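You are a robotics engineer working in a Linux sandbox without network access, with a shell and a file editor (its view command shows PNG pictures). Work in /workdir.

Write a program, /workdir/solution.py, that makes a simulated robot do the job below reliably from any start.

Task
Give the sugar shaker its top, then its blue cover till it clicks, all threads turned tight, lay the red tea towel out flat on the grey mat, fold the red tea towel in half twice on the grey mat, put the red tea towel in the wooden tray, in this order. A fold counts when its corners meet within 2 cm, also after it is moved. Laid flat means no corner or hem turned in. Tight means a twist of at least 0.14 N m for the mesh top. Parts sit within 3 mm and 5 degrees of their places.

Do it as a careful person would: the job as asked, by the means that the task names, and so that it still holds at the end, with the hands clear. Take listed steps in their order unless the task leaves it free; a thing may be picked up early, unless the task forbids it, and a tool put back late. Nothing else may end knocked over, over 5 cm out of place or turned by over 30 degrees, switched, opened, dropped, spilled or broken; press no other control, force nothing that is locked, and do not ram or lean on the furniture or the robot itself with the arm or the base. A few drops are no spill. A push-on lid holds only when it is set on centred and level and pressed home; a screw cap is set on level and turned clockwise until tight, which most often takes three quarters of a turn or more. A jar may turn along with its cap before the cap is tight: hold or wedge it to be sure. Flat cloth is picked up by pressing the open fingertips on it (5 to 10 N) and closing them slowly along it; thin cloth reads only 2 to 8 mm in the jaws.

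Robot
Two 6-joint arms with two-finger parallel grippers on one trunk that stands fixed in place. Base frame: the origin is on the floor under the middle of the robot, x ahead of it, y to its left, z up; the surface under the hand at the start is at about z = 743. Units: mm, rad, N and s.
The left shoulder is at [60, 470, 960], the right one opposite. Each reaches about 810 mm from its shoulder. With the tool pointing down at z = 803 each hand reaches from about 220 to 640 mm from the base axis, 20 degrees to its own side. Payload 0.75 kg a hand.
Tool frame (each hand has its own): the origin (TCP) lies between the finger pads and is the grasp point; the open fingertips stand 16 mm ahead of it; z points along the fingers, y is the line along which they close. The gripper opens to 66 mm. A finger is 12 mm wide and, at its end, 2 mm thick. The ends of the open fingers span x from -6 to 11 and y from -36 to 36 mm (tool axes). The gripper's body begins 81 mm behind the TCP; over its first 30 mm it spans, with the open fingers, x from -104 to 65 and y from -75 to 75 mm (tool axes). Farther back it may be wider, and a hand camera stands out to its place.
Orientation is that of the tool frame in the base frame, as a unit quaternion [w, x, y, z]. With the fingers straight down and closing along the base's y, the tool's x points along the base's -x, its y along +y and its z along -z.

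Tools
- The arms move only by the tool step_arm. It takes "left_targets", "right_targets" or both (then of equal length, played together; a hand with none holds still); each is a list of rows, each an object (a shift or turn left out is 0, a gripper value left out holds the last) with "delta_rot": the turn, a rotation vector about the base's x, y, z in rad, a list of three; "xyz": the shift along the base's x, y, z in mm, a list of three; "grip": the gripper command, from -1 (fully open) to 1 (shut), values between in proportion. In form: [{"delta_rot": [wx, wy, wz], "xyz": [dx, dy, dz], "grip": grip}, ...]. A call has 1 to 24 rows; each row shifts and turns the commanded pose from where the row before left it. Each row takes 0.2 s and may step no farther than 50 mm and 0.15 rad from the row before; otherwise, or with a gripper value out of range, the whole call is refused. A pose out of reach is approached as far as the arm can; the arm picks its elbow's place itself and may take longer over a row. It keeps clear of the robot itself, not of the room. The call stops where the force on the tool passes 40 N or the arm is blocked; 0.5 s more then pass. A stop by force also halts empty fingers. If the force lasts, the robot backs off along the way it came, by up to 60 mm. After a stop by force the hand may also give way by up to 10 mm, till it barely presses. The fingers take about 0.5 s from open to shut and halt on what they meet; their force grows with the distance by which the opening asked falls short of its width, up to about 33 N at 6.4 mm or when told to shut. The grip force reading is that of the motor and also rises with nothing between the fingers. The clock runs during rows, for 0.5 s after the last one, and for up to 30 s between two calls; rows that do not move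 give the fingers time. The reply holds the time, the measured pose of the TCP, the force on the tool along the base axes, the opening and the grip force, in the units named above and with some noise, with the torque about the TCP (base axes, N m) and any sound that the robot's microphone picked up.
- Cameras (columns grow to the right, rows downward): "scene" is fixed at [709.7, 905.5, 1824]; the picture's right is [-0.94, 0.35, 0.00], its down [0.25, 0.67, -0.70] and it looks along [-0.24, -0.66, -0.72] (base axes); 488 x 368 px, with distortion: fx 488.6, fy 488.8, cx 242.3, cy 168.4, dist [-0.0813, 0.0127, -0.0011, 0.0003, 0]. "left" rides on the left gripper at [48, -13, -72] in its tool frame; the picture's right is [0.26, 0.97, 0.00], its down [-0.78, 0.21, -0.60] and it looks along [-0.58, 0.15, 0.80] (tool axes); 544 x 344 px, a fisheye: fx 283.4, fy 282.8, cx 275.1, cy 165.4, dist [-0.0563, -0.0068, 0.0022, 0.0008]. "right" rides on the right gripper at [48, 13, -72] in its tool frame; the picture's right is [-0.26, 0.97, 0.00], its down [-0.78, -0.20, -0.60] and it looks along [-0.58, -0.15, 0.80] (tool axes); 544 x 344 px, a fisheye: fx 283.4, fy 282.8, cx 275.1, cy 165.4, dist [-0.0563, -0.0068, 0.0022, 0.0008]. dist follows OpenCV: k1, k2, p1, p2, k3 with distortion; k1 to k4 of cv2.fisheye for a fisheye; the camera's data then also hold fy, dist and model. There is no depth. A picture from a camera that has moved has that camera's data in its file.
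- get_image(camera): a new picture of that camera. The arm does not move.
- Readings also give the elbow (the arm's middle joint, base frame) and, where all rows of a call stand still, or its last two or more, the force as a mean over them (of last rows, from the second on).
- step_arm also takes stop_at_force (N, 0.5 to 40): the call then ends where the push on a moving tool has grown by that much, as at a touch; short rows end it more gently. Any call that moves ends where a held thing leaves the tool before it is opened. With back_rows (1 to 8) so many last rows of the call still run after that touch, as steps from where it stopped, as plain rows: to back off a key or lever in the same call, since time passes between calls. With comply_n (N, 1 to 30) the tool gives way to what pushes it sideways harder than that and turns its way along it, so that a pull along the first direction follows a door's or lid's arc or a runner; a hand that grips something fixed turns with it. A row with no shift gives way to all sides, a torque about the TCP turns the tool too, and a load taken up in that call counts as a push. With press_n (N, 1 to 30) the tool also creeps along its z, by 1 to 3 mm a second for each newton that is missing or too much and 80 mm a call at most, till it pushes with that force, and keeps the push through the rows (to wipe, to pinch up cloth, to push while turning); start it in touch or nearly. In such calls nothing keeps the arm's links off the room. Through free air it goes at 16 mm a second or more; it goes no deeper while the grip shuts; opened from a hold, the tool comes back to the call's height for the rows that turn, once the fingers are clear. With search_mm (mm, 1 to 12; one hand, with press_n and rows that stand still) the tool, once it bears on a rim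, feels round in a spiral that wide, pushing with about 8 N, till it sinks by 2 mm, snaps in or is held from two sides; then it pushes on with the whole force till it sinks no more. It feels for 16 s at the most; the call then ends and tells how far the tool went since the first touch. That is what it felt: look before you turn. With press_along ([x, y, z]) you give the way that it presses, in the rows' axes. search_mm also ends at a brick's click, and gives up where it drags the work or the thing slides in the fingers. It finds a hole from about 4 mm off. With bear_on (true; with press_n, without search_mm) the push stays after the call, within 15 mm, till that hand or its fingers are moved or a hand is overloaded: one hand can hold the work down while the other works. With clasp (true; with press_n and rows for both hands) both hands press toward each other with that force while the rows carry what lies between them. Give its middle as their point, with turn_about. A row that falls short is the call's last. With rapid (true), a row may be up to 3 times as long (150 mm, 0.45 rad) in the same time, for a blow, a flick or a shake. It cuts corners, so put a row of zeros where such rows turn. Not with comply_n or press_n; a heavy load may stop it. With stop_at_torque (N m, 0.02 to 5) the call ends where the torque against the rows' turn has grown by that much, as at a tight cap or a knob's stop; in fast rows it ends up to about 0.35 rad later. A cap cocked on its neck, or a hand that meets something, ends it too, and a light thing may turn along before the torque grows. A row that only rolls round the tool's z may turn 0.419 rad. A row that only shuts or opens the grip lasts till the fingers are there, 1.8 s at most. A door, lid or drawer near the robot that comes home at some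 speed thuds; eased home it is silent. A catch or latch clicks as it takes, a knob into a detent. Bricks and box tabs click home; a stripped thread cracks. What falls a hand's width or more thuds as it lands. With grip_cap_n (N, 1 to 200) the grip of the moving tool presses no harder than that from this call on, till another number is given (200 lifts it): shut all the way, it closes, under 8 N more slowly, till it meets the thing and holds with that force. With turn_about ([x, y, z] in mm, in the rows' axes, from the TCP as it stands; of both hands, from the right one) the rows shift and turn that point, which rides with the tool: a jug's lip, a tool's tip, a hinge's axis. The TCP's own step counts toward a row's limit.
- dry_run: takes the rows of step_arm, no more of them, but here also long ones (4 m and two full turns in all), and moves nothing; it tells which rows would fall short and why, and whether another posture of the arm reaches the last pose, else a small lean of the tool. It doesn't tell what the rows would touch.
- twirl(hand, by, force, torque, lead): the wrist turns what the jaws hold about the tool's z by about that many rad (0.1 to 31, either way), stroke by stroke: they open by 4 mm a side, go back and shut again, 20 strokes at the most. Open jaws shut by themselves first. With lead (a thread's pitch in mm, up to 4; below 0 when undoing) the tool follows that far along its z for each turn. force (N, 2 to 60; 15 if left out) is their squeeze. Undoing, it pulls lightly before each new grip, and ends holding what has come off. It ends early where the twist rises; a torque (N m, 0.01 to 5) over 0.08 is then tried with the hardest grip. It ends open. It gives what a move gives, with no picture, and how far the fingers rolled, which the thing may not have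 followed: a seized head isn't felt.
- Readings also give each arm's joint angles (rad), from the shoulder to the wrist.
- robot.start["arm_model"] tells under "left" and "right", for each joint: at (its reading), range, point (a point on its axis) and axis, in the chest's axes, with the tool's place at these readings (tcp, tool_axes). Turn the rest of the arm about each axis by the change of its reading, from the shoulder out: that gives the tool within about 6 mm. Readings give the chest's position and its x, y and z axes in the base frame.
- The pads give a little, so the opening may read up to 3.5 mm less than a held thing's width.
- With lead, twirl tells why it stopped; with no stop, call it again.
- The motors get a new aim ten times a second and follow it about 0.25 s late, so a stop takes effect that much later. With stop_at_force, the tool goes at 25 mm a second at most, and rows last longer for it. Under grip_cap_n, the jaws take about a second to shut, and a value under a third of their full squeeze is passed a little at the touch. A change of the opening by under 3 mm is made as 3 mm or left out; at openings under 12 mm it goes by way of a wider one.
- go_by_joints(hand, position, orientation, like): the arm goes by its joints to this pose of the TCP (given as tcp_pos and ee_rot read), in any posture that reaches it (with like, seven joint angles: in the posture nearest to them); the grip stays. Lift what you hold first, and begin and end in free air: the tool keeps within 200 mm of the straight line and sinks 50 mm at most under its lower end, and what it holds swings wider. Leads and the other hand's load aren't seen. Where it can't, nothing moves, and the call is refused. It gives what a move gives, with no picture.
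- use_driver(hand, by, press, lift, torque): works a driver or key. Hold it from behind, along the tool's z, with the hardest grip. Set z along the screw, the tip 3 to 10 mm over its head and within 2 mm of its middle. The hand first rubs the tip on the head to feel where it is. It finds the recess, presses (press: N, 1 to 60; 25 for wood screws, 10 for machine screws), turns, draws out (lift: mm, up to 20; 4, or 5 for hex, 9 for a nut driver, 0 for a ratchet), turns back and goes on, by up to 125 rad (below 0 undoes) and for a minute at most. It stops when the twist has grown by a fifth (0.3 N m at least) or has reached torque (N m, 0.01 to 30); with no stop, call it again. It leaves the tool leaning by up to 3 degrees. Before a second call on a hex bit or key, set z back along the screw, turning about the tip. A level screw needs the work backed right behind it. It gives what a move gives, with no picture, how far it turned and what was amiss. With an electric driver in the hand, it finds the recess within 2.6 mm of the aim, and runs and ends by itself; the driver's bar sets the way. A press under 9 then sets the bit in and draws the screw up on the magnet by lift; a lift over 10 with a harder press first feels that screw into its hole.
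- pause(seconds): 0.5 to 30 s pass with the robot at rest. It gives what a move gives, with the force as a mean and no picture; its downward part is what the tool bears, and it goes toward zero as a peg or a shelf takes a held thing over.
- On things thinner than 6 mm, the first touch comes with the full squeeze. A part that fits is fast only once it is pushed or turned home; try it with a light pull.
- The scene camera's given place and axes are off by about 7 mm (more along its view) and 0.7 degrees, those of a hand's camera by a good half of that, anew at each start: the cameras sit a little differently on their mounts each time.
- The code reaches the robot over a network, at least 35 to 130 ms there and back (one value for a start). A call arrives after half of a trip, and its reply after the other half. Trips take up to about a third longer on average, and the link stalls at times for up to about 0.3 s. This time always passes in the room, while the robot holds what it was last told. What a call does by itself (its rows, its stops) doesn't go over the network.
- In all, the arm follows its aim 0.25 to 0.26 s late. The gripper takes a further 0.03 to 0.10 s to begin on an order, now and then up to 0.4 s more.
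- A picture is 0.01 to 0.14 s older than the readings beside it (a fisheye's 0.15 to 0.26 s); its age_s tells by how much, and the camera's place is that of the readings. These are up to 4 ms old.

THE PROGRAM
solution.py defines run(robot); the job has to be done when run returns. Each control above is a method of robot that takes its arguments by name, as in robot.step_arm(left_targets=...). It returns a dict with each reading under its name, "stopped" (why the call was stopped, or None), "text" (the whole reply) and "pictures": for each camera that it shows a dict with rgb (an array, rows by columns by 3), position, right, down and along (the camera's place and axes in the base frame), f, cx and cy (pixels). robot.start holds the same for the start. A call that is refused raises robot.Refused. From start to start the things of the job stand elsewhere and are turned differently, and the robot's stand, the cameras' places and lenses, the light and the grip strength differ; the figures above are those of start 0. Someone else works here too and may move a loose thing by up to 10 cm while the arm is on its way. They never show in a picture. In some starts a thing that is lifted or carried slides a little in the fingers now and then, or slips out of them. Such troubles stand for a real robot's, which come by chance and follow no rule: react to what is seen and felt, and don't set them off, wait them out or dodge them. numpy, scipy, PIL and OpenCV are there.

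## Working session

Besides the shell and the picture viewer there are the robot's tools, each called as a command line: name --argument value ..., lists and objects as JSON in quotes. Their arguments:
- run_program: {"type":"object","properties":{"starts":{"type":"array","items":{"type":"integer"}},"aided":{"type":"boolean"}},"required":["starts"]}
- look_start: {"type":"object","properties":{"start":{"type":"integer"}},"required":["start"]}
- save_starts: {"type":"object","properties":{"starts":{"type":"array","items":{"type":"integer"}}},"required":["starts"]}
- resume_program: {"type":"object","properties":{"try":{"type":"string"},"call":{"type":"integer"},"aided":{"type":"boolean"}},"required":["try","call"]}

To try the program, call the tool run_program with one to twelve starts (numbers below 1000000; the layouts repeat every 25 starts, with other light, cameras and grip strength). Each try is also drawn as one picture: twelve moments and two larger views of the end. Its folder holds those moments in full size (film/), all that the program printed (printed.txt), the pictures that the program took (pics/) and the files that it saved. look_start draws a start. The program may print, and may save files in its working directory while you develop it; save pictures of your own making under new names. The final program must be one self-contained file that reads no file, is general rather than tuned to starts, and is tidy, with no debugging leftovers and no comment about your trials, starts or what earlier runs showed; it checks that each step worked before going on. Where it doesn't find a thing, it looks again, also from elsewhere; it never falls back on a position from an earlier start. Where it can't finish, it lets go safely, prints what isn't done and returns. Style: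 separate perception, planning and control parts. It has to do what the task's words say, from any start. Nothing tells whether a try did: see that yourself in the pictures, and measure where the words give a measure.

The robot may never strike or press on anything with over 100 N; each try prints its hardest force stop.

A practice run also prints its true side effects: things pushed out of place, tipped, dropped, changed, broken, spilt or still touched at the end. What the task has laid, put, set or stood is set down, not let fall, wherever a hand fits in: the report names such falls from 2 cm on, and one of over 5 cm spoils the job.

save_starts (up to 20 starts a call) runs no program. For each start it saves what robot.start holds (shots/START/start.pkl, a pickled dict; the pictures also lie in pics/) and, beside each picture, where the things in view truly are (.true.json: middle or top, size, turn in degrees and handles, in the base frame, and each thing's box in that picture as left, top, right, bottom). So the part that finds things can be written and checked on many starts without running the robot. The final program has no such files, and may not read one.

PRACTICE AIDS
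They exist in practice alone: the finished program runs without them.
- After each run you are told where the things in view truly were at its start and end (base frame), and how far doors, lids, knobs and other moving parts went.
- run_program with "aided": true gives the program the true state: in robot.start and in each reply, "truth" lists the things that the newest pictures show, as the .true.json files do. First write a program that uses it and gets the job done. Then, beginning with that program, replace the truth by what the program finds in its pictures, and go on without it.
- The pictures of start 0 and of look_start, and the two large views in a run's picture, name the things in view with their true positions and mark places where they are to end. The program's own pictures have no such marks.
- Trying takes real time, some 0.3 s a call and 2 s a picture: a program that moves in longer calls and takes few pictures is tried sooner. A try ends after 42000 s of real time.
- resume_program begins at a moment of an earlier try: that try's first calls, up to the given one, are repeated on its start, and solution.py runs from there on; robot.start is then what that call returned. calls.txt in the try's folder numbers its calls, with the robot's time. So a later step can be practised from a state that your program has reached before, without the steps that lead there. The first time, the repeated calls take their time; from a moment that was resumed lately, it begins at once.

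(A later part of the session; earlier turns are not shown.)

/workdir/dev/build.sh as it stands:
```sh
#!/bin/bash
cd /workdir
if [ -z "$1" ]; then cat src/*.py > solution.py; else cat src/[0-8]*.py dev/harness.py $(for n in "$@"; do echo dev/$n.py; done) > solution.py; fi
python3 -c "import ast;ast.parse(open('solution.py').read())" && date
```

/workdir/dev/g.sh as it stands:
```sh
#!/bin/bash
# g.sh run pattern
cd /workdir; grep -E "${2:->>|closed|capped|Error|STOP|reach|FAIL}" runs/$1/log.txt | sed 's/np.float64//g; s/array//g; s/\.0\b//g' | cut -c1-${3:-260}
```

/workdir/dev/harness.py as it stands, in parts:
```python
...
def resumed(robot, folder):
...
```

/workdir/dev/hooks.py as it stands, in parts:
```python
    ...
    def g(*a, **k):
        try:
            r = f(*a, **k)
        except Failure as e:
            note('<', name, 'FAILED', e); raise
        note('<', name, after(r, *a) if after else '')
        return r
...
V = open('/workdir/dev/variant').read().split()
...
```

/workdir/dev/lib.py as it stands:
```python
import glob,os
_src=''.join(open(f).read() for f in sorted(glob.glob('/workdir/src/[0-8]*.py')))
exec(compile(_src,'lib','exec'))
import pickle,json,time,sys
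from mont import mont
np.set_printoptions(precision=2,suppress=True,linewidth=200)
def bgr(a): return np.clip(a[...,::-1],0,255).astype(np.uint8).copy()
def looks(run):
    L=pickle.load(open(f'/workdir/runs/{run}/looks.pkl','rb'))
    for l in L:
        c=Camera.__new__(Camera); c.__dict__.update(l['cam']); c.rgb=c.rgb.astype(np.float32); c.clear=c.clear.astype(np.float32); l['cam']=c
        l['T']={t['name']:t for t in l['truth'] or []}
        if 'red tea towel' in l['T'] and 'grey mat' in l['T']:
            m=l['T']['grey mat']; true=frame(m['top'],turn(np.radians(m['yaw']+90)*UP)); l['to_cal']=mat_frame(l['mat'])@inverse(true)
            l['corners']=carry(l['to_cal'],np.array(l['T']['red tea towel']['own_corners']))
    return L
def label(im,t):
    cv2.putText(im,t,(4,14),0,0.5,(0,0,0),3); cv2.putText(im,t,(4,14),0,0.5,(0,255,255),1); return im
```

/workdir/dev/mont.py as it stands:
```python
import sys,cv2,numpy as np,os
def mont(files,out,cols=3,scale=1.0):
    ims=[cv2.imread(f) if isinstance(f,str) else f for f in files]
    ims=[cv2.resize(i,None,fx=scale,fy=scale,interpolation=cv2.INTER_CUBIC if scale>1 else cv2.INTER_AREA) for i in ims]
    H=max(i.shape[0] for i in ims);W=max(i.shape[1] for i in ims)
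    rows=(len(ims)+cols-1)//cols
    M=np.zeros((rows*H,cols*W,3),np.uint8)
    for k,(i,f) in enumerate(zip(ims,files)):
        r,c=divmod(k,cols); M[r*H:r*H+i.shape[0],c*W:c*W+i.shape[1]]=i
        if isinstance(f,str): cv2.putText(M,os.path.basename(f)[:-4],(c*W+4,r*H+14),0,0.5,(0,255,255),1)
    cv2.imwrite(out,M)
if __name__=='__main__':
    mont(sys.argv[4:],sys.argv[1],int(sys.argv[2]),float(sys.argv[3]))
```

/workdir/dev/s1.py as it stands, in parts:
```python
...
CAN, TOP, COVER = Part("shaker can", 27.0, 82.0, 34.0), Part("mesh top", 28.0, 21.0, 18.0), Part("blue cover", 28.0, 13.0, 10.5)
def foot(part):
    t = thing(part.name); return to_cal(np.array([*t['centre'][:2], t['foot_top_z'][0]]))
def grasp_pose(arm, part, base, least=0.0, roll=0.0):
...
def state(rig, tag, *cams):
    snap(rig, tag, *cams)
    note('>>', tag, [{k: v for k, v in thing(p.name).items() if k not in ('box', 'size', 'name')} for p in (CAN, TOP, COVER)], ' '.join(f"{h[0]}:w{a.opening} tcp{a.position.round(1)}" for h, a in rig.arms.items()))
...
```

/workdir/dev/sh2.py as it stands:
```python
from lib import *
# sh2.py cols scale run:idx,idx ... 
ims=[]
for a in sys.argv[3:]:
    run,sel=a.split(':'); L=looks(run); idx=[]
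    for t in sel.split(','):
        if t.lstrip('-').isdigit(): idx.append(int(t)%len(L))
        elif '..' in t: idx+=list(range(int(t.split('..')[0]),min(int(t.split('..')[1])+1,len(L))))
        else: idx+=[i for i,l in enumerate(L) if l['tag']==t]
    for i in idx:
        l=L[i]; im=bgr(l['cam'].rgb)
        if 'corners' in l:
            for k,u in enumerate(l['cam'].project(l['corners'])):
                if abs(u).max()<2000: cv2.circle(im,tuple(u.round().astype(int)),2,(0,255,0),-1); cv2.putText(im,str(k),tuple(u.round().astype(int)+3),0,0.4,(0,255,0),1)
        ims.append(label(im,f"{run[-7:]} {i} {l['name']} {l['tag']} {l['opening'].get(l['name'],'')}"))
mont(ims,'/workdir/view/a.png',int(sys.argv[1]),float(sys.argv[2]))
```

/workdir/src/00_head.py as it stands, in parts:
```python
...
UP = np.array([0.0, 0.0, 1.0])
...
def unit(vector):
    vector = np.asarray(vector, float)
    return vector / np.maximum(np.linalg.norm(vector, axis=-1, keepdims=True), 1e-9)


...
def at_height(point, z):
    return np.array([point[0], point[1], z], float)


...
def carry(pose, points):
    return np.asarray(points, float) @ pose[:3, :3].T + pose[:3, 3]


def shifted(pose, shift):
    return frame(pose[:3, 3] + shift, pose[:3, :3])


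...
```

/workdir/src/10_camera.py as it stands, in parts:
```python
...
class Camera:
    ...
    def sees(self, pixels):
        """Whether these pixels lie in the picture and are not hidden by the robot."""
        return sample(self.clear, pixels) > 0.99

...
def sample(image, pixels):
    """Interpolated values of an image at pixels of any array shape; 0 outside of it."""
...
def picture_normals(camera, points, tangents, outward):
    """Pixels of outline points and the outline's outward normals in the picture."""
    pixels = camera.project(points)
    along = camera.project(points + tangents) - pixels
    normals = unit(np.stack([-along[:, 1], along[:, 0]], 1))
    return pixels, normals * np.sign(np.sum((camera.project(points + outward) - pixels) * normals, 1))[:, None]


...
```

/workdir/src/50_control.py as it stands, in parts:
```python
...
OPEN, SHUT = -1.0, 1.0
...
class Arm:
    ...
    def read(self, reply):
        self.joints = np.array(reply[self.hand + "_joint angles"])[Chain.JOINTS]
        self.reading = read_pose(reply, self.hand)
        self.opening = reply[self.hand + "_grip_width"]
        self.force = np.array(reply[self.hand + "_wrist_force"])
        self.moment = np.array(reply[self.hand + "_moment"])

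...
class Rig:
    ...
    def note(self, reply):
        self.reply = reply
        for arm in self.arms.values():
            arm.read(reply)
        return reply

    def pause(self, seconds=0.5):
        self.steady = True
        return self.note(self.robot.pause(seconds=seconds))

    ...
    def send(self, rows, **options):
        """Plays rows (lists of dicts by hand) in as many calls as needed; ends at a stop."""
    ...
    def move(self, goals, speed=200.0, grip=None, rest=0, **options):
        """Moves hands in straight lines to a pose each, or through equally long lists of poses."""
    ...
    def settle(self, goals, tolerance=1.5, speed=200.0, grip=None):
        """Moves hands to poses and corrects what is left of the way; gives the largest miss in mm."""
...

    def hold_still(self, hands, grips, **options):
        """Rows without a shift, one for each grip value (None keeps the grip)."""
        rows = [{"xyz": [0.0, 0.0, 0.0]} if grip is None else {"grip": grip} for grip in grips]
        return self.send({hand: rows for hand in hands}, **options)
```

```bash
cd /workdir/dev && cat > sg.sh <<'E'
#!/bin/bash
cd /workdir/dev; R=${1:-$(ls ../runs | tail -1)}; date; ./g.sh $R "${2:->>|step_arm|twirl|STOP|Error|held}" 600 | sed "s/'foot_top_z'/z/g; s/'centre'/c/g; s/'//g; s/, {c: .712.*l:w66 tcp[^r]*/ /; s/   . step_arm//" | cut -c1-${3:-230}
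E
chmod +x sg.sh; ./sg.sh; tail -32 ../runs/029_start1/log.txt | head -24 | cut -c1-200
```

```text
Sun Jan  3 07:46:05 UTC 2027
[2 107s] >> start [{c: [371, -138, 784], yaw: -38, tilt: 0, z: [743, 825]}, {c: [370, -29, 780], yaw: -78, tilt: 1, z: [770, 791]} r:w55.2 tcp[372.8 -22.4 789.1]
[2 107s] held [-0.4  0.2 19.6]
[3 110s]   [10] 4.2s r p[331.6, -168.3, 889.6] F[6.3, 7.3, -1.3] M[-0.14, 0.08, 0] w55.2 g30.6 
[4 110s] >> aside [{c: [371, -138, 784], yaw: -38, tilt: 0, z: [743, 825]}, {c: [328, -162, 882], yaw: -60, tilt: 0, z: [871, 892]} r:w55.2 tcp[ 333.1 -156.6  890.2]
[5 112s]   [5] 2.7s r p[374, -144, 884.4] F[-6.4, -5.2, -1] M[0.11, -0.14, -0.01] w55.2 g29.9 
[6 112s] >> above [{c: [371, -138, 784], yaw: -38, tilt: 0, z: [743, 825]}, {c: [371, -138, 876], yaw: -60, tilt: 0, z: [865, 887]} r:w55.2 tcp[ 375.4 -132.   885. ]
[7 113s]   [5] 3.4s r p[373.7, -143.7, 847.3] F[0.5, 1.3, 1.9] M[-0.1, 0.14, -0.05] w55.2 g30.1 
[8 114s]   [3] 2.3s r p[373.5, -143.6, 847.2] F[-5.2, -6.2, 0.4] M[0.13, -0.09, 0.02] w55.2 g30.3 
[9 116s]   [3] 2.1s r p[373.8, -143.2, 847.8] F[-5.2, -6.1, -1.7] M[0.11, -0.1, -0.01] w55.2 g30 
[10 116s] >> above [{c: [371, -138, 784], yaw: -38, tilt: 0, z: [743, 825]}, {c: [371, -137, 840], yaw: -60, tilt: 0, z: [829, 850]} r:w55.2 tcp[ 375.3 -131.2  848.3]
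[11 117s]   [4] 2.4s r p[374.5, -143.3, 840.9] F[0.4, 0.3, 2.6] M[-0.16, 0.1, -0.01] w55.2 g29.3 
[12 117s] >> on [{c: [371, -138, 784], yaw: -38, tilt: 0, z: [743, 825]}, {c: [372, -138, 833], yaw: -60, tilt: 0, z: [822, 843]} r:w55.2 tcp[ 376.  -131.3  841.5]
[13 119s]  {press_n: 12} [6] 3.5s r p[376, -142, 836.9] F[-0.5, -0.2, 15.8] M[-0.04, 0, -0.01] w55.2 g30 
[15 120s] >> pressed [{c: [372, -137, 784], yaw: -39, tilt: 0, z: [743, 825]}, {c: [373, -136, 830], yaw: -60, tilt: 1, z: [819, 841]} r:w55.2 tcp[ 377.5 -130.1  837.6]
[16 122s]  {press_n: 12} [4] 2.7s r p[377.1, -141.8, 835.7] F[1.2, 2, 14.3] M[-0.31, 0.15, 0.02] w55.2 g30.3 
[18 123s] >> turn [{c: [374, -135, 784], yaw: -45, tilt: 0, z: [743, 825]}, {c: [374, -135, 829], yaw: -105, tilt: 0, z: [819, 840]} r:w55.2 tcp[ 378.6 -129.7  836.4]
[19 124s]  {press_n: 12} [4] 2.5s r p[376.9, -141.9, 834.2] F[1.4, 2.7, 18.2] M[-0.2, 0.24, 0.07] w54.8 g30.3 
[21 125s] >> turn [{c: [374, -135, 784], yaw: -45, tilt: 0, z: [743, 825]}, {c: [374, -135, 829], yaw: -151, tilt: 0, z: [819, 840]} r:w54.8 tcp[ 378.4 -129.9  834.5]
[22 127s]  {press_n: 12} [4] 3.3s r p[376.7, -140.7, 832.9] F[1, 2.2, 12] M[-0.19, -0.06, 0.11] w54.8 g29.7 
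[24 128s] >> turn [{c: [374, -134, 784], yaw: -48, tilt: 0, z: [743, 825]}, {c: [374, -134, 829], yaw: 163, tilt: 0, z: [818, 839]} r:w54.8 tcp[ 378.3 -128.8  833.7]
[25 130s]  {press_n: 12} [4] 2.5s r p[377.4, -140.5, 832.1] F[0.8, 2.2, 11.8] M[-0.19, -0.21, 0.07] w54.8 g30.1 
[27 131s] >> turn [{c: [375, -133, 784], yaw: -50, tilt: 1, z: [743, 826]}, {c: [376, -134, 829], yaw: 118, tilt: 1, z: [818, 840]} r:w54.8 tcp[ 379.2 -128.6  833. ]
[28 132s]  {press_n: 12} [4] 2.4s r p[376.8, -138.7, 829.8] F[2.9, 4, 17.5] M[-0.15, 0.1, 0.09] w55.2 g30 
[30 133s] >> turn [{c: [375, -133, 784], yaw: -51, tilt: 0, z: [743, 825]}, {c: [375, -133, 828], yaw: 72, tilt: 0, z: [817, 838]} r:w55.2 tcp[ 378.7 -126.9  830.8]
[31 135s]  {press_n: 12} [4] 2.9s r p[377.1, -138.6, 828.5] F[1.2, 2.9, 17.2] M[-0.12, 0.13, 0.01] w54.8 g29.8 
[33 136s] >> turn [{c: [375, -133, 784], yaw: -51, tilt: 0, z: [743, 825]}, {c: [375, -133, 828], yaw: 26, tilt: 0, z: [817, 838]} r:w54.8 tcp[ 379.1 -126.9  829.6]
[34 137s]  {press_n: 12} [4] 2.6s r p[377.4, -139.3, 826.2] F[1.7, 3.6, 12.9] M[-0.09, -0.09, 0.03] w54.8 g29.8 
[36 138s] >> turn [{c: [375, -133, 784], yaw: -50, tilt: 0, z: [743, 825]}, {c: [375, -133, 827], yaw: -19, tilt: 0, z: [817, 838]} r:w54.8 tcp[ 379.5 -127.6  827.3]
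[37 139s]   [1] 1.1s r p[373.8, -143.6, 816.5] F[1.6, 1.8, 1.9] M[-0.07, 0.1, 0] w66 g0.2 
[38 141s]   [5] 1.7s r p[375.1, -145.5, 884.6] F[-0.9, -0.6, -5.3] M[0.16, -0.05, -0.02] w66 g0 
[39 141s] >> end [{c: [375, -133, 784], yaw: -50, tilt: 0, z: [743, 825]}, {c: [375, -133, 827], yaw: -19, tilt: 0, z: [817, 838]} r:w66 tcp[ 377.  -133.9  885.5]
[33 136s] >> turn [{'centre': [375.0, -133.0, 784.0], 'yaw': -51.0, 'tilt': 0, 'foot_top_z': [743.0, 825.0]}, {'centre': [375.0, -133.0, 828.0], 'yaw': 26.0, 'tilt': 0, 'foot_top_z': [817.0, 838.0]}, 
[33 136s] [0.8 0.5 1.6 0.1 1.  1.9]
[34 137s]    . step_arm {'press_n': 12.0} [4] 2.6s r p[377.4, -139.3, 826.2] F[1.7, 3.6, 12.9] M[-0.09, -0.09, 0.03] w54.8 g29.8 
[35 138s]    . pause {'seconds': 0.5} [] 2.2s l p[348.1, 599.0, 1026.0] F[5.5, 2.4, 1.3] M[0.1, -0.12, -0.01] w66.0 g0.0 r p[377.4, -139.2, 826.2] F[0.8, 3.8, 12.1] M[-0.02, -0.2, 0.07] w54.8 g29.7 
[36 138s] look 12 right turn can [375, -133, 784] y-50 t0 | top [375, -133, 827] y-19 t0 | cover [712, 243, 746] y-71 t0 | towel own [[390, 416, 742], [424, 328, 741], [496, 342, 770], [512, 543, 741]
[36 138s] >> turn [{'centre': [375.0, -133.0, 784.0], 'yaw': -50.0, 'tilt': 0, 'foot_top_z': [743.0, 825.0]}, {'centre': [375.0, -133.0, 827.0], 'yaw': -19.0, 'tilt': 0, 'foot_top_z': [817.0, 838.0]},
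[36 138s] [0.8 0.5 1.6 0.1 1.  2.7]
[36 138s] time_s: 138.5
[36 138s] left_tcp_pos: [348.1, 599.0, 1026.0]
[36 138s] left_ee_rot: [0.019, -0.092, 0.995, 0.027]
[36 138s] left_wrist_force: [5.5, 2.4, 1.3]
[36 138s] left_mean force: [5.9, 1.74, 1.0]
[36 138s] left_moment: [0.1, -0.12, -0.01]
[36 138s] left_grip_width: 66.0
[36 138s] left_grasp_force: 0.0
[36 138s] left_joint angles: [-0.396, -0.171, 0.0, 1.876, -0.04, 1.384, -0.206]
[36 138s] left_elbow: [67.0, 473.0, 1266.0]
[36 138s] right_tcp_pos: [377.4, -139.2, 826.2]
[36 138s] right_ee_rot: [-0.033, 0.819, 0.573, -0.001]
[36 138s] right_wrist_force: [0.8, 3.8, 12.1]
[36 138s] right_mean force: [1.05, 3.04, 11.99]
[36 138s] right_moment: [-0.02, -0.2, 0.07]
[36 138s] right_grip_width: 54.8
[36 138s] right_grasp_force: 29.7
```

```bash
cd /workdir && tail -4 runs/029_start1/calls.txt | cut -c1-200; cat > dev/s4.py <<'E'
def experiment(robot):
    rig = resumed(robot, '028_start1'); note('variant', V)
    h = 'right'; arm = rig.arms[h]; state(rig, 'start', h)
    base = foot(TOP); pose, _ = grasp_pose(arm, TOP, base, 0.0, -2.85)
    pose = shifted(pose, 2 * UP)
    rig.move({h: shifted(pose, 40 * UP)}, speed=300.0); rig.settle({h: shifted(pose, 24 * UP)}, tolerance=1.0); rig.settle({h: pose}, speed=60.0)
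    rig.hold_still([h], [SHUT, None]); state(rig, 'shut', h)
    F = float(V[0])
    rig.hold_still([h], [None] * 3, press_n=F)
    for k in range(9):
        rig.send({h: [{"delta_rot": (0.15 * arm.reading[:3, 2]).tolist()}] * 4}, press_n=F); note('>> roll', arm.joints[5].round(2)); rig.steady = True; state(rig, 'turn', h)
    rig.move({h: arm.pose}); rig.hold_still([h], [OPEN]); rig.move({h: shifted(arm.pose, 60 * UP)}, rest=2); state(rig, 'end', h)
    rig.settle({h: pose}, speed=200.0)
    r = rig.note(robot.twirl(hand=h, by=3.0, force=20.0, torque=0.25, lead=3.0)); state(rig, 'twirled', h)
E
echo 15 > dev/variant; dev/build.sh hooks s1 s4
```

```text
126 138.6 s get_image
127 139.4 s step_arm
128 141.0 s step_arm
129 141.1 s get_image
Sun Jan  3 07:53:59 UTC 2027
```

resume_program --try "029_start1" --call 129 --aided true

```text
start 1: the program ran to its end; ended at 242 s after 43 calls; force stops 0; side effects: none; picture: runs/030_start1/film.png
truly, at the start (base frame, mm): shaker can middle [684.0, -273.0, 781.0], turned -67.0 degrees; mesh top middle [651.0, -395.0, 750.0], turned -125.0 degrees; blue cover middle [712.0, 243.0, 746.0], turned -71.0 degrees; red tea towel middle [428.0, 441.0, 762.0], its own corners [[390.0, 416.0, 742.0], [424.0, 328.0, 741.0], [496.0, 342.0, 770.0], [512.0, 543.0, 741.0]], 26% lying open; grey mat top [443.0, 40.0, 743.0], turned -90.0 degrees; linen tray top [411.0, -356.0, 745.0], turned -89.0 degrees; tea towel middle [68.0, 1048.0, 913.0], its own corners [[-46.0, 881.0, 911.0], [-41.0, 883.0, 913.0], [-43.0, 890.0, 914.0], [-42.0, 894.0, 916.0]], 26% lying open; wooden tray middle [411.0, -356.0, 752.0], turned -89.0 degrees
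truly, at the end (base frame, mm): shaker can middle [386.0, -124.0, 784.0], turned -163.0 degrees; mesh top middle [386.0, -124.0, 827.0], turned -159.0 degrees; blue cover middle [712.0, 243.0, 746.0], turned -71.0 degrees; red tea towel middle [428.0, 441.0, 762.0], its own corners [[390.0, 416.0, 742.0], [424.0, 328.0, 741.0], [496.0, 342.0, 770.0], [512.0, 543.0, 741.0]], 26% lying open; linen tray top [411.0, -356.0, 745.0], turned -89.0 degrees; wooden tray middle [411.0, -356.0, 752.0], turned -89.0 degrees
```

```bash
cd /workdir/dev && ./sg.sh "" "" 330
```

```text
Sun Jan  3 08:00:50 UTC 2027
[2 142s] >> start [{c: [375, -133, 784], yaw: -50, tilt: 0, z: [743, 825]}, {c: [375, -133, 827], yaw: -19, tilt: 0, z: [817, 838]} r:w66 tcp[ 377.  -133.6  885.5]
[3 144s]   [6] 3.4s r p[375.7, -139.7, 873.5] F[-6.2, -6.1, -1.2] M[0.17, -0.06, -0.01] w66 g0.1 
[4 146s]   [5] 2.8s r p[377.6, -139, 861.3] F[-0.3, 0.9, 3.1] M[-0.15, 0.1, 0.03] w66 g0 
[5 148s]   [7] 1.9s r p[378, -139.2, 859.6] F[4.9, 5.8, -0.3] M[-0.12, 0.1, 0.02] w66 g0.1 
[6 150s]   [7] 1.9s r p[377.8, -140.7, 858.5] F[4.2, 4.8, -2.5] M[0.04, 0, 0.02] w66 g0.2 
[7 152s]   [7] 2.1s r p[377.6, -139.4, 861.2] F[2.5, 2.6, -3.4] M[-0.14, 0.12, 0.01] w66 g0.1 
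[8 154s]   [6] 1.8s r p[378.3, -138.4, 839.1] F[1.9, 2.1, 3.4] M[-0.11, 0.11, 0.02] w66 g0.1 
[9 156s]   [7] 1.9s r p[378, -138.7, 838.2] F[-1, -0.5, 2] M[0.09, -0.06, 0.02] w66 g0.1 
[10 158s]   [7] 1.9s r p[375.2, -141.5, 833.5] F[-5.7, -5.6, 1.6] M[0.02, 0.03, -0.02] w66 g0 
[11 160s]   [7] 2.1s r p[378.8, -139, 836.4] F[0.9, 1.1, -2.3] M[-0.12, 0.13, -0.02] w66 g0 
[12 161s]   [2] 1.6s r p[379.7, -138.8, 836.5] F[2.4, 1.2, -0.5] M[0.04, 0.07, -0.06] w54.8 g30.1 
[14 162s] >> shut [{c: [376, -134, 784], yaw: -50, tilt: 0, z: [743, 825]}, {c: [376, -134, 828], yaw: -19, tilt: 0, z: [817, 838]} r:w54.8 tcp[ 381.2 -126.7  837.1]
[15 164s]  {press_n: 15} [3] 2.4s r p[384.4, -133.9, 836.3] F[2.7, 3.2, 10.5] M[-0.09, 0.25, 0.03] w54.8 g30 
[16 165s]  {press_n: 15} [4] 1.3s r p[384.9, -133.4, 836.3] F[2.8, 3.6, 10.5] M[-0.23, 0.07, 0.03] w54.8 g30 right hand out of reach, approached as far as the arm can: row 1 (row 1: joint 6 at its end (1 is at the shoulder); short by 0 mm and 0.105 rad) 
[16 165s] >> roll 3.06
[17 165s] >> turn [{c: [381, -129, 784], yaw: -51, tilt: 1, z: [743, 826]}, {c: [381, -128, 827], yaw: -21, tilt: 1, z: [817, 838]} r:w54.8 tcp[ 386.3 -121.3  837.3]
[18 166s]  {press_n: 15} [4] 1.3s r p[384.7, -133.4, 836.1] F[1.8, 4.2, 9.9] M[-0.18, 0.04, 0] w54.8 g30.1 right hand out of reach, approached as far as the arm can: row 1 (row 1: joint 6 at its end (1 is at the shoulder); short by 0 mm and 0.157 rad) 
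[18 166s] >> roll 3.06
[19 166s] >> turn [{c: [381, -128, 784], yaw: -52, tilt: 1, z: [743, 826]}, {c: [381, -128, 827], yaw: -21, tilt: 1, z: [817, 838]} r:w54.8 tcp[ 386.1 -121.3  837. ]
[20 166s]  {press_n: 15} [4] 1.8s r p[384.7, -133.4, 836] F[2.6, 4.6, 9.6] M[-0.24, 0.02, 0] w54.8 g30.1 right hand out of reach, approached as far as the arm can: row 1 (row 1: joint 6 at its end (1 is at the shoulder); short by 0 mm and 0.157 rad) 
[20 166s] >> roll 3.06
[21 166s] >> turn [{c: [381, -128, 784], yaw: -52, tilt: 1, z: [743, 826]}, {c: [381, -128, 827], yaw: -21, tilt: 1, z: [817, 838]} r:w54.8 tcp[ 386.1 -121.3  836.9]
[22 167s]  {press_n: 15} [4] 2.0s r p[384.7, -133.4, 836] F[3.5, 3.2, 8.7] M[-0.21, 0.05, -0.05] w54.8 g29.4 right hand out of reach, approached as far as the arm can: row 1 (row 1: joint 6 at its end (1 is at the shoulder); short by 0 mm and 0.157 rad) 
[22 167s] >> roll 3.06
[23 167s] >> turn [{c: [381, -128, 784], yaw: -52, tilt: 1, z: [743, 826]}, {c: [381, -128, 827], yaw: -21, tilt: 1, z: [817, 838]} r:w54.8 tcp[ 386.1 -121.3  836.9]
[24 168s]  {press_n: 15} [4] 2.1s r p[384.8, -133.3, 836] F[2.4, 3.6, 8.6] M[-0.25, -0.02, 0.03] w54.8 g29.5 right hand out of reach, approached as far as the arm can: row 1 (row 1: joint 6 at its end (1 is at the shoulder); short by 0 mm and 0.157 rad) 
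[24 168s] >> roll 3.06
[25 168s] >> turn [{c: [381, -128, 784], yaw: -52, tilt: 1, z: [743, 826]}, {c: [381, -128, 827], yaw: -21, tilt: 1, z: [817, 838]} r:w54.8 tcp[ 386.2 -121.2  837. ]
[26 169s]  {press_n: 15} [4] 2.0s r p[384.8, -133.3, 836] F[2.7, 3.3, 8.4] M[-0.22, 0.04, 0.02] w54.8 g29.9 right hand out of reach, approached as far as the arm can: row 1 (row 1: joint 6 at its end (1 is at the shoulder); short by 0 mm and 0.157 rad) 
[26 169s] >> roll 3.06
[27 169s] >> turn [{c: [381, -128, 784], yaw: -52, tilt: 1, z: [743, 826]}, {c: [382, -128, 827], yaw: -21, tilt: 1, z: [817, 838]} r:w54.8 tcp[ 386.2 -121.2  837. ]
[28 170s]  {press_n: 15} [4] 2.1s r p[384.8, -133.3, 836] F[3.4, 3.7, 8.4] M[-0.21, 0.02, 0] w54.8 g29.4 right hand out of reach, approached as far as the arm can: row 1 (row 1: joint 6 at its end (1 is at the shoulder); short by 0 mm and 0.157 rad) 
[28 170s] >> roll 3.06
[29 170s] >> turn [{c: [381, -128, 784], yaw: -52, tilt: 1, z: [743, 826]}, {c: [382, -128, 827], yaw: -21, tilt: 1, z: [817, 838]} r:w54.8 tcp[ 386.2 -121.2  837. ]
[30 171s]  {press_n: 15} [4] 1.8s r p[384.8, -133.3, 836] F[3.7, 3.6, 7.9] M[-0.19, 0.02, -0.03] w54.8 g30.2 right hand out of reach, approached as far as the arm can: row 1 (row 1: joint 6 at its end (1 is at the shoulder); short by 0 mm and 0.157 rad) 
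[30 171s] >> roll 3.06
[31 171s] >> turn [{c: [381, -128, 784], yaw: -52, tilt: 1, z: [743, 826]}, {c: [382, -128, 827], yaw: -21, tilt: 1, z: [817, 838]} r:w54.8 tcp[ 386.2 -121.2  837. ]
[32 172s]  {press_n: 15} [4] 1.4s r p[384.8, -133.3, 836] F[2.6, 4, 8.1] M[-0.19, -0.02, 0.01] w54.8 g29.6 right hand out of reach, approached as far as the arm can: row 1 (row 1: joint 6 at its end (1 is at the shoulder); short by 0 mm and 0.157 rad) 
[32 172s] >> roll 3.06
[33 172s] >> turn [{c: [381, -128, 784], yaw: -52, tilt: 0, z: [743, 826]}, {c: [382, -128, 827], yaw: -21, tilt: 1, z: [817, 838]} r:w54.8 tcp[ 386.2 -121.2  837. ]
[34 173s]   [1] 1.4s r p[383.4, -136.1, 836.1] F[-1.1, -0.6, 0.5] M[0.23, -0.13, -0.04] w54.8 g30.3 
[35 174s]   [1] 2.2s r p[383.6, -136.4, 836.1] F[1, -1.1, -0.9] M[0.01, -0.01, -0.02] w66 g0 
[36 176s]   [5] 2.0s r p[387.3, -136, 903.8] F[-0.8, -1.4, -5.3] M[0.19, -0.09, -0.07] w66 g0 
[37 176s] >> end [{c: [380, -131, 784], yaw: -51, tilt: 0, z: [743, 825]}, {c: [380, -131, 827], yaw: -21, tilt: 0, z: [817, 838]} r:w66 tcp[ 388.6 -123.9  904.8]
[38 178s]   [5] 1.9s r p[376.5, -137.5, 840.2] F[2, 1.7, 3.5] M[-0.13, 0.08, 0.02] w66 g0 
[39 180s]   [7] 1.9s r p[376.6, -139.6, 835.4] F[-3.6, -3.4, 2.1] M[-0.07, 0.09, 0.01] w66 g0.1 
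[40 182s]   [7] 2.1s r p[380.1, -137.9, 838.1] F[6.8, 6.3, -1.9] M[-0.07, 0.15, 0] w66 g0 
[41 184s]   [7] 1.9s r p[376.6, -140.2, 836] F[2.8, 2.2, 1] M[0.08, -0.1, 0] w66 g0.1 
[42 242s]    . twirl {hand: right, by: 3, force: 20, torque: 0.25, lead: 3} [] 74.1s r p[386.7, -134.2, 844.7] F[1.6, 1.1, 0] M[0.15, -0.09, 0] w65.6 g0 fingers rolled: 3.002 strokes: 3 
[43 242s] look 12 right twirled can [386, -124, 784] y-163 t0 | top [386, -124, 827] y-159 t0 | cover [712, 243, 746] y-71 t0 | towel own [[390, 416, 742], [424, 328, 741], [496, 342, 770], [512, 543, 741]] top 804 open 0.26
[43 242s] >> twirled [{c: [386, -124, 784], yaw: -163, tilt: 0, z: [743, 825]}, {c: [386, -124, 827], yaw: -159, tilt: 0, z: [817, 838]} r:w65.6 tcp[ 388.  -122.   845.4]
```

```bash
cd /workdir && python3 - <<'E'
p='src/50_control.py'; s=open(p).read()
s=s.replace('''    def hold_still(self''','''    def roll(self, hand, angle, step=0.4, **options):
        """Turns a tool about its own axis; positive is clockwise as the hand sees it."""
        count = max(1, int(np.ceil(abs(angle) / step)))
        row = {"delta_rot": (self.arms[hand].reading[:3, 2] * angle / count).tolist()}
        return self.send({hand: [row] * count}, **options)

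    def hold_still(self''')
open(p,'w').write(s)
E
cat > dev/s4.py <<'E'
def experiment(robot):
    rig = resumed(robot, '028_start1'); note('variant', V)
    h = 'right'; arm = rig.arms[h]; state(rig, 'start', h)
    F = float(V[0])
    for stroke in range(2):
        rig.roll(h, -2.7 - arm.joints[5]); rig.pause(); note('>> roll', arm.joints.round(2))
        base = foot(TOP); pose, _ = grasp_pose(arm, TOP, base, 0.0, -2.7)
        pose = shifted(pose, 2 * UP)
        rig.settle({h: shifted(pose, 24 * UP)}, tolerance=1.5); rig.settle({h: pose}, speed=60.0)
        rig.hold_still([h], [SHUT, None]); state(rig, 'shut', h)
        rig.hold_still([h], [None] * 3, press_n=F)
        for k in range(6 if stroke == 0 else 2):
            if stroke == 0: rig.roll(h, 0.6, 0.15, press_n=F)
            else: rig.roll(h, 2.0, 0.15, press_n=F + 10, stop_at_torque=0.25)
            note('>> roll', arm.joints[5].round(2)); state(rig, 'turn', h)
        rig.move({h: arm.pose}); rig.hold_still([h], [OPEN]); rig.move({h: shifted(arm.pose, 40 * UP)}, rest=2); state(rig, 'end', h)
E
echo 15 > dev/variant; dev/build.sh hooks s1 s4
```

```text
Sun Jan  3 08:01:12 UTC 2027
```

resume_program --try "029_start1" --call 129 --aided true

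```text
start 1: the program ran to its end; ended at 205 s after 57 calls; force stops 0; side effects: none; picture: runs/031_start1/film.png
truly, at the start (base frame, mm): shaker can middle [684.0, -273.0, 781.0], turned -67.0 degrees; mesh top middle [651.0, -395.0, 750.0], turned -125.0 degrees; blue cover middle [712.0, 243.0, 746.0], turned -71.0 degrees; red tea towel middle [428.0, 441.0, 762.0], its own corners [[390.0, 416.0, 742.0], [424.0, 328.0, 741.0], [496.0, 342.0, 770.0], [512.0, 543.0, 741.0]], 26% lying open; grey mat top [443.0, 40.0, 743.0], turned -90.0 degrees; linen tray top [411.0, -356.0, 745.0], turned -89.0 degrees; tea towel middle [68.0, 1048.0, 913.0], its own corners [[-46.0, 881.0, 911.0], [-41.0, 883.0, 913.0], [-43.0, 890.0, 914.0], [-42.0, 894.0, 916.0]], 26% lying open; wooden tray middle [411.0, -356.0, 752.0], turned -89.0 degrees
truly, at the end (base frame, mm): shaker can middle [398.0, -134.0, 784.0], turned 110.0 degrees; mesh top middle [398.0, -134.0, 825.0], turned -70.0 degrees; blue cover middle [712.0, 243.0, 746.0], turned -71.0 degrees; red tea towel middle [428.0, 441.0, 762.0], its own corners [[390.0, 416.0, 742.0], [424.0, 328.0, 741.0], [496.0, 342.0, 770.0], [512.0, 543.0, 741.0]], 26% lying open; grey mat top [443.0, 40.0, 743.0], turned -90.0 degrees; linen tray top [411.0, -356.0, 745.0], turned -89.0 degrees; wooden tray middle [411.0, -356.0, 752.0], turned -89.0 degrees
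```

```bash
cd /workdir/dev && ./sg.sh "" ">>|press|pause|STOP|Error" 330 | sed 's/ l p\[.*g0 r / r /'
```

```text
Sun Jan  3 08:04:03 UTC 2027
[1 142s]    . pause {seconds: 0.5} [] 1.1s l p[348, 599.1, 1025.9] F[4.4, 0.9, 0.6] M[0.03, -0.18, 0.02] w66 g0.1 r p[374.9, -145.4, 884.4] F[-1.2, -0.4, -4] M[0.13, -0.1, 0] w66 g0 
[2 142s] >> start [{c: [375, -133, 784], yaw: -50, tilt: 0, z: [743, 825]}, {c: [375, -133, 827], yaw: -19, tilt: 0, z: [817, 838]} r:w66 tcp[ 376.8 -133.7  885.3]
[4 147s]    . pause {seconds: 0.5} [] 1.1s l p[348, 599.1, 1025.9] F[6.1, 1.7, 1.6] M[0.07, -0.15, 0.04] w66 g0.1 r p[377.7, -142.8, 886.7] F[5.9, 5.2, -2.1] M[-0.01, -0.08, 0.03] w66 g0.2 
[4 147s] >> roll [ 0.8  0.5  1.5  0.   1.2 -2.7]
[10 154s]    . pause {seconds: 0.5} [] 1.7s r p[377.6, -139.2, 836.8] F[-0.6, -0.5, 4.2] M[0.09, -0.09, -0.01] w54.8 g30.5 
[11 154s] >> shut [{c: [375, -133, 784], yaw: -50, tilt: 0, z: [743, 825]}, {c: [375, -133, 827], yaw: -19, tilt: 0, z: [817, 838]} r:w54.8 tcp[ 379.  -127.1  837.4]
[12 156s]  {press_n: 15} [3] 3.7s r p[379.4, -137.7, 836.3] F[-1.9, -2, 18.4] M[-0.24, 0.19, -0.03] w54.8 g29.9 
[13 157s]  {press_n: 15} [4] 3.9s r p[379.5, -137.2, 834.5] F[-0.4, 0, 14] M[-0.39, 0.05, 0.05] w54.8 g29.9 
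[13 157s] >> roll -2.13
[14 158s]    . pause {seconds: 0.5} [] 1.8s l p[347.9, 599.1, 1025.9] F[5.8, 2.2, 0.7] M[0.1, -0.13, -0.04] w66 g0.1 r p[379.5, -137.2, 834.5] F[-0.2, 0.3, 14.9] M[-0.43, 0.12, 0.08] w54.8 g30.2 
[15 158s] >> turn [{c: [376, -131, 784], yaw: -53, tilt: 0, z: [743, 825]}, {c: [376, -131, 827], yaw: -52, tilt: 0, z: [816, 838]} r:w54.8 tcp[ 380.9 -125.1  835.2]
[16 160s]  {press_n: 15} [4] 4.8s r p[379.2, -137.4, 832.5] F[-2.5, -2.4, 15] M[-0.15, 0.08, 0.06] w54.4 g29.4 
[16 160s] >> roll -1.54
[17 161s]    . pause {seconds: 0.5} [] 2.7s r p[379.2, -137.4, 832.5] F[-3.1, -1.9, 16.6] M[-0.15, 0.15, 0.04] w54.4 g29.6 
[18 161s] >> turn [{c: [376, -131, 784], yaw: -53, tilt: 0, z: [743, 825]}, {c: [376, -131, 827], yaw: -87, tilt: 0, z: [816, 837]} r:w54.4 tcp[ 380.7 -125.4  833.3]
[19 162s]  {press_n: 15} [4] 3.2s r p[378.8, -137.9, 830.9] F[0, -0.5, 15.2] M[-0.16, 0.19, 0.07] w54.4 g28.8 
[19 162s] >> roll -0.95
[20 163s]    . pause {seconds: 0.5} [] 1.9s r p[378.8, -137.9, 830.9] F[-0.7, -0.3, 15.5] M[-0.22, 0.18, 0.04] w54.4 g28.6 
[21 163s] >> turn [{c: [376, -131, 784], yaw: -53, tilt: 0, z: [743, 825]}, {c: [376, -131, 826], yaw: -120, tilt: 0, z: [816, 837]} r:w54.4 tcp[ 380.4 -126.   831.7]
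[22 165s]  {press_n: 15} [4] 3.3s r p[378.7, -135.2, 829.4] F[-2.5, -1.6, 15] M[0, -0.23, 0.09] w54.4 g28.8 
[22 165s] >> roll -0.36
[23 166s]    . pause {seconds: 0.5} [] 1.9s l p[347.9, 599.1, 1025.9] F[6, 0.5, 0] M[0.1, -0.16, 0.01] w66 g0.1 r p[378.7, -135.2, 829.4] F[-3.1, -2.3, 15.3] M[-0.01, -0.24, 0.06] w54.4 g28.1 
[24 166s] >> turn [{c: [377, -128, 784], yaw: -58, tilt: 0, z: [743, 825]}, {c: [377, -128, 826], yaw: -153, tilt: 0, z: [816, 837]} r:w54.4 tcp[ 380.3 -123.3  830.3]
[25 168s]  {press_n: 15} [4] 2.8s r p[380.2, -134.9, 828.6] F[0.8, 2, 15] M[-0.32, -0.16, 0.17] w54.4 g28.5 
[25 168s] >> roll 0.23
[26 169s]    . pause {seconds: 0.5} [] 3.1s r p[380.3, -135, 828.6] F[1.5, 2.3, 16.1] M[-0.31, -0.17, 0.13] w54.4 g28.4 
[27 169s] >> turn [{c: [379, -128, 784], yaw: -65, tilt: 0, z: [743, 825]}, {c: [379, -128, 826], yaw: 174, tilt: 0, z: [815, 837]} r:w54.4 tcp[ 382.  -123.1  829.6]
[28 170s]  {press_n: 15} [4] 4.8s r p[383.7, -137, 825.9] F[5.3, 2, 15.8] M[-0.32, -0.06, 0.13] w54.4 g28.3 
[28 170s] >> roll 0.81
[29 171s]    . pause {seconds: 0.5} [] 3.1s r p[383.9, -137.2, 825.9] F[4.8, 1.5, 12] M[-0.14, -0.03, 0.07] w54.4 g28.6 
[30 171s] >> turn [{c: [383, -131, 784], yaw: -95, tilt: 0, z: [743, 825]}, {c: [383, -131, 826], yaw: 140, tilt: 0, z: [815, 836]} r:w54.4 tcp[ 385.8 -125.4  827. ]
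[34 175s] >> end [{c: [379, -133, 784], yaw: -94, tilt: 0, z: [743, 825]}, {c: [379, -133, 826], yaw: 142, tilt: 0, z: [815, 836]} r:w66 tcp[ 377.7 -129.5  860.7]
[36 178s]    . pause {seconds: 0.5} [] 1.4s r p[379.5, -139.4, 878.1] F[-4, -4.4, -0.2] M[-0.02, 0.06, -0.04] w66 g0.1 
[36 178s] >> roll [ 0.8  0.5  1.4  0.   1.3 -2.7]
[45 190s]    . pause {seconds: 0.5} [] 2.5s l p[347.9, 599.1, 1025.9] F[4.6, 1.1, 1.2] M[0.08, -0.13, 0.01] w66 g0.2 r p[381.9, -138.7, 835.8] F[-1.5, -0.7, -0.9] M[0.11, -0.08, 0.01] w54.4 g29.7 
[46 190s] >> shut [{c: [379, -133, 784], yaw: -93, tilt: 0, z: [743, 825]}, {c: [379, -133, 826], yaw: 142, tilt: 0, z: [815, 837]} r:w54.4 tcp[ 383.4 -126.6  836.4]
[47 191s]  {press_n: 15} [3] 3.0s r p[386.6, -134.1, 835.8] F[1.7, 2.3, 6.2] M[-0.39, 0.1, -0.03] w54.4 g29.9 
[48 196s]  {press_n: 25, stop_at_torque: 0.25} [14] 11.8s r p[394.4, -129.4, 811.1] F[-6.7, -8, 23.6] M[0.06, 0.24, 0.29] w53.6 g26.9 
[48 196s] >> roll -0.72
[49 197s]    . pause {seconds: 0.5} [] 2.9s l p[347.8, 599, 1025.9] F[5.3, 1.5, 0.6] M[0.06, -0.12, -0.02] w66 g0.1 r p[394.4, -129.4, 811.1] F[-5.9, -7.8, 24.2] M[0.12, 0.21, 0.27] w53.6 g26.3 
[50 197s] >> turn [{c: [392, -120, 784], yaw: -151, tilt: 0, z: [743, 825]}, {c: [392, -120, 825], yaw: 30, tilt: 0, z: [815, 836]} r:w53.6 tcp[ 395.7 -117.1  812.3]
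[51 201s]  {press_n: 25, stop_at_torque: 0.25} [14] 10.6s r p[400.8, -127.2, 791.4] F[6.7, 2.6, 22.3] M[-0.57, 0.11, 0.19] w52.8 g23.7 
[51 201s] >> roll 1.24
[52 202s]    . pause {seconds: 0.5} [] 2.4s r p[400.6, -127.2, 791] F[5.1, 0.6, 20.5] M[-0.26, -0.08, 0.08] w52.4 g29.6 
[53 202s] >> turn [{c: [406, -124, 786], yaw: 100, tilt: 5, z: [742, 830]}, {c: [403, -126, 827], yaw: -80, tilt: 5, z: [814, 841]} r:w52.4 tcp[ 402.3 -115.2  792.9]
[57 205s] >> end [{c: [398, -134, 784], yaw: 110, tilt: 0, z: [743, 825]}, {c: [398, -134, 825], yaw: -70, tilt: 0, z: [815, 836]} r:w66 tcp[ 387.6 -125.6  814.4]
```

```bash
cd /workdir/dev && python3 sh2.py 3 0.9 029_start1:0..5,12,13 031_start1:11
```

```text
(no output)
```

View /workdir/view/a.png

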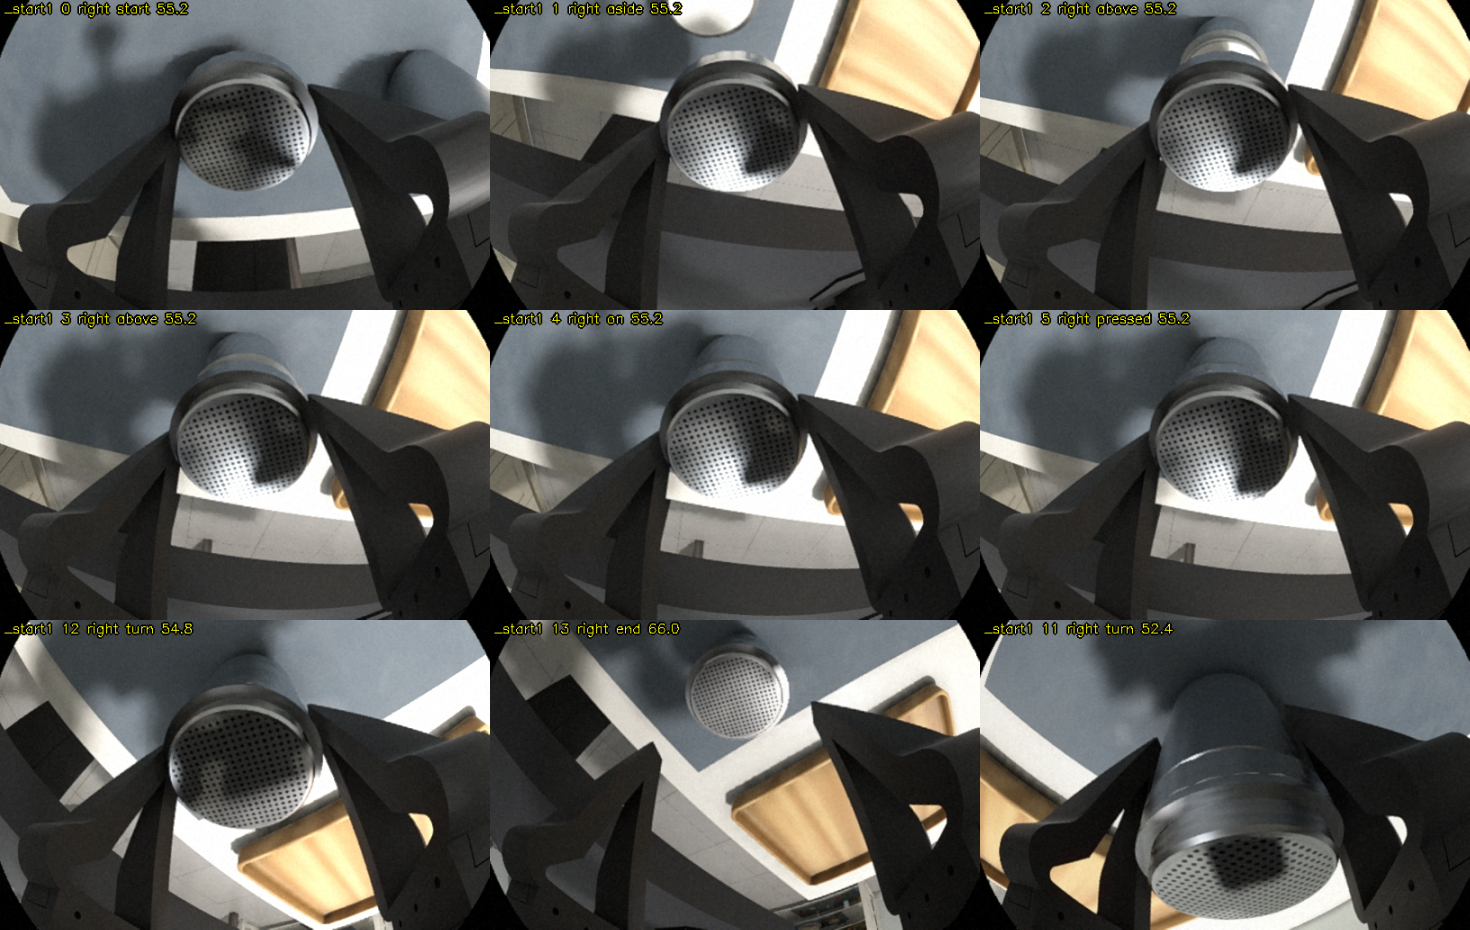

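```bash
cd /workdir/dev && cat > p1.py <<'E'
from lib import *
def grad(cam):
    g=cv2.GaussianBlur(np.log(cam.rgb.mean(2)+20),(0,0),0.8); return np.dstack(np.gradient(g)[::-1]).astype(np.float32)
A=np.linspace(0,2*np.pi,72,endpoint=False); D=np.c_[np.cos(A),np.sin(A),0*A]
def ring(cam,G,c,r,z,near=False):
    P=c+r*D+z*UP; px,n=picture_normals(cam,P,np.cross(UP,D),D); v=cam.sees(px)
    if near: v&=(unit(at_height(cam.position-c,0))@D.T)>0.3
    s=np.abs((sample(G,px)*n).sum(1)); return np.sqrt(s[v]).mean() if v.sum()>5 else 0
out=[]
for name,r0,z0,sel in (('shaker can',23.3,82,[('028_start13',[3,4,5,6,8,9,10]),('028_start1',[3,4,5,6,8,9,10])]),('mesh top',23.3,21,[('028_start13',[12,13,14,16,17,18,20]),('028_start1',[11,12,13,14,17,18,20,21,22])])):
    R=np.arange(20,30.1,0.25); Z=np.arange(z0-24,z0+3.1,0.25); acc=np.zeros((len(Z),len(R)))
    for run,idx in sel:
        L=looks(run)
        for i in idx:
            l=L[i]; cam=l['cam']; G=grad(cam); t=l['T'][name]; c=carry(l['to_cal'],np.array([*t['centre'][:2],t['foot_top_z'][0]]))
            best=max(((ring(cam,G,c+[x,y,0],r0,z0),x,y) for x in np.arange(-5,5.1,.5) for y in np.arange(-5,5.1,.5))); print(run,i,np.round(best,2),end='; '); c=c+[best[1],best[2],0]
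            acc+=np.array([[ring(cam,G,c,r,z,z<z0-0.5) for r in R] for z in Z])
    im=cv2.resize(((acc-acc.min())/np.ptp(acc)*255).astype(np.uint8)[::-1],None,fx=7,fy=7,interpolation=cv2.INTER_NEAREST); im=cv2.applyColorMap(im,cv2.COLORMAP_JET)
    for r in range(20,31,2): cv2.putText(im,str(r),(int((r-20)*28),12),0,0.4,(255,255,255))
    for z in range(z0-24,z0+3,2): cv2.putText(im,'-'+str(z),(0,int((z0+3-z)*28)+7),0,0.4,(255,255,255))
    out.append(im)
cv2.imwrite('/workdir/view/a.png',np.hstack(out))
E
time python3 p1.py
```

```text
028_start13 3 [ 0.31 -0.5  -1.5 ]; 028_start13 4 [ 0.36 -0.5  -1.  ]; 028_start13 5 [ 0.31 -1.5  -1.  ]; 028_start13 6 [ 0.32 -1.5  -1.5 ]; 028_start13 8 [ 0.27 -0.5  -1.5 ]; 028_start13 9 [ 0.27 -1.   -1.  ]; 028_start13 10 [ 0.27  1.5  -0.5 ]; 028_start1 3 [ 0.3 -0.5 -4.5]; 028_start1 4 [ 0.3  0.  -4. ]; 028_start1 5 [ 0.33  1.5  -2.5 ]; 028_start1 6 [ 0.34  1.5  -2.  ]; 028_start1 8 [0.32 1.   1.  ]; 028_start1 9 [0.29 1.5  0.5 ]; 028_start1 10 [ 0.31  0.5  -1.5 ]; 028_start13 12 [ 0.34 -4.5  -1.5 ]; 028_start13 13 [ 0.22 -2.5   0.  ]; 028_start13 14 [ 0.25 -2.5   0.  ]; 028_start13 16 [0.24 1.5  1.  ]; 028_start13 17 [0.21 0.5  0.5 ]; 028_start13 18 [ 0.21 -2.   -2.5 ]; 028_start13 20 [ 0.26 -0.5   3.  ]; 028_start1 11 [ 0.3 -1.  -4.5]; 028_start1 12 [ 0.34 -0.5  -2.5 ]; 028_start1 13 [ 0.35  0.   -3.  ]; 028_start1 14 [ 0.38  0.5  -2.5 ]; 028_start1 17 [ 0.32  1.   -0.5 ]; 028_start1 18 [ 0.25 -0.5  -1.  ]; 028_start1 20 [ 0.32 -0.5   2.  ]; 028_start1 21 [ 0.37 -0.5   0.5 ]; 028_start1 22 [ 0.39 -1.    1.  ]; 
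real	0m16.353s
user	0m16.309s
sys	0m0.192s
```

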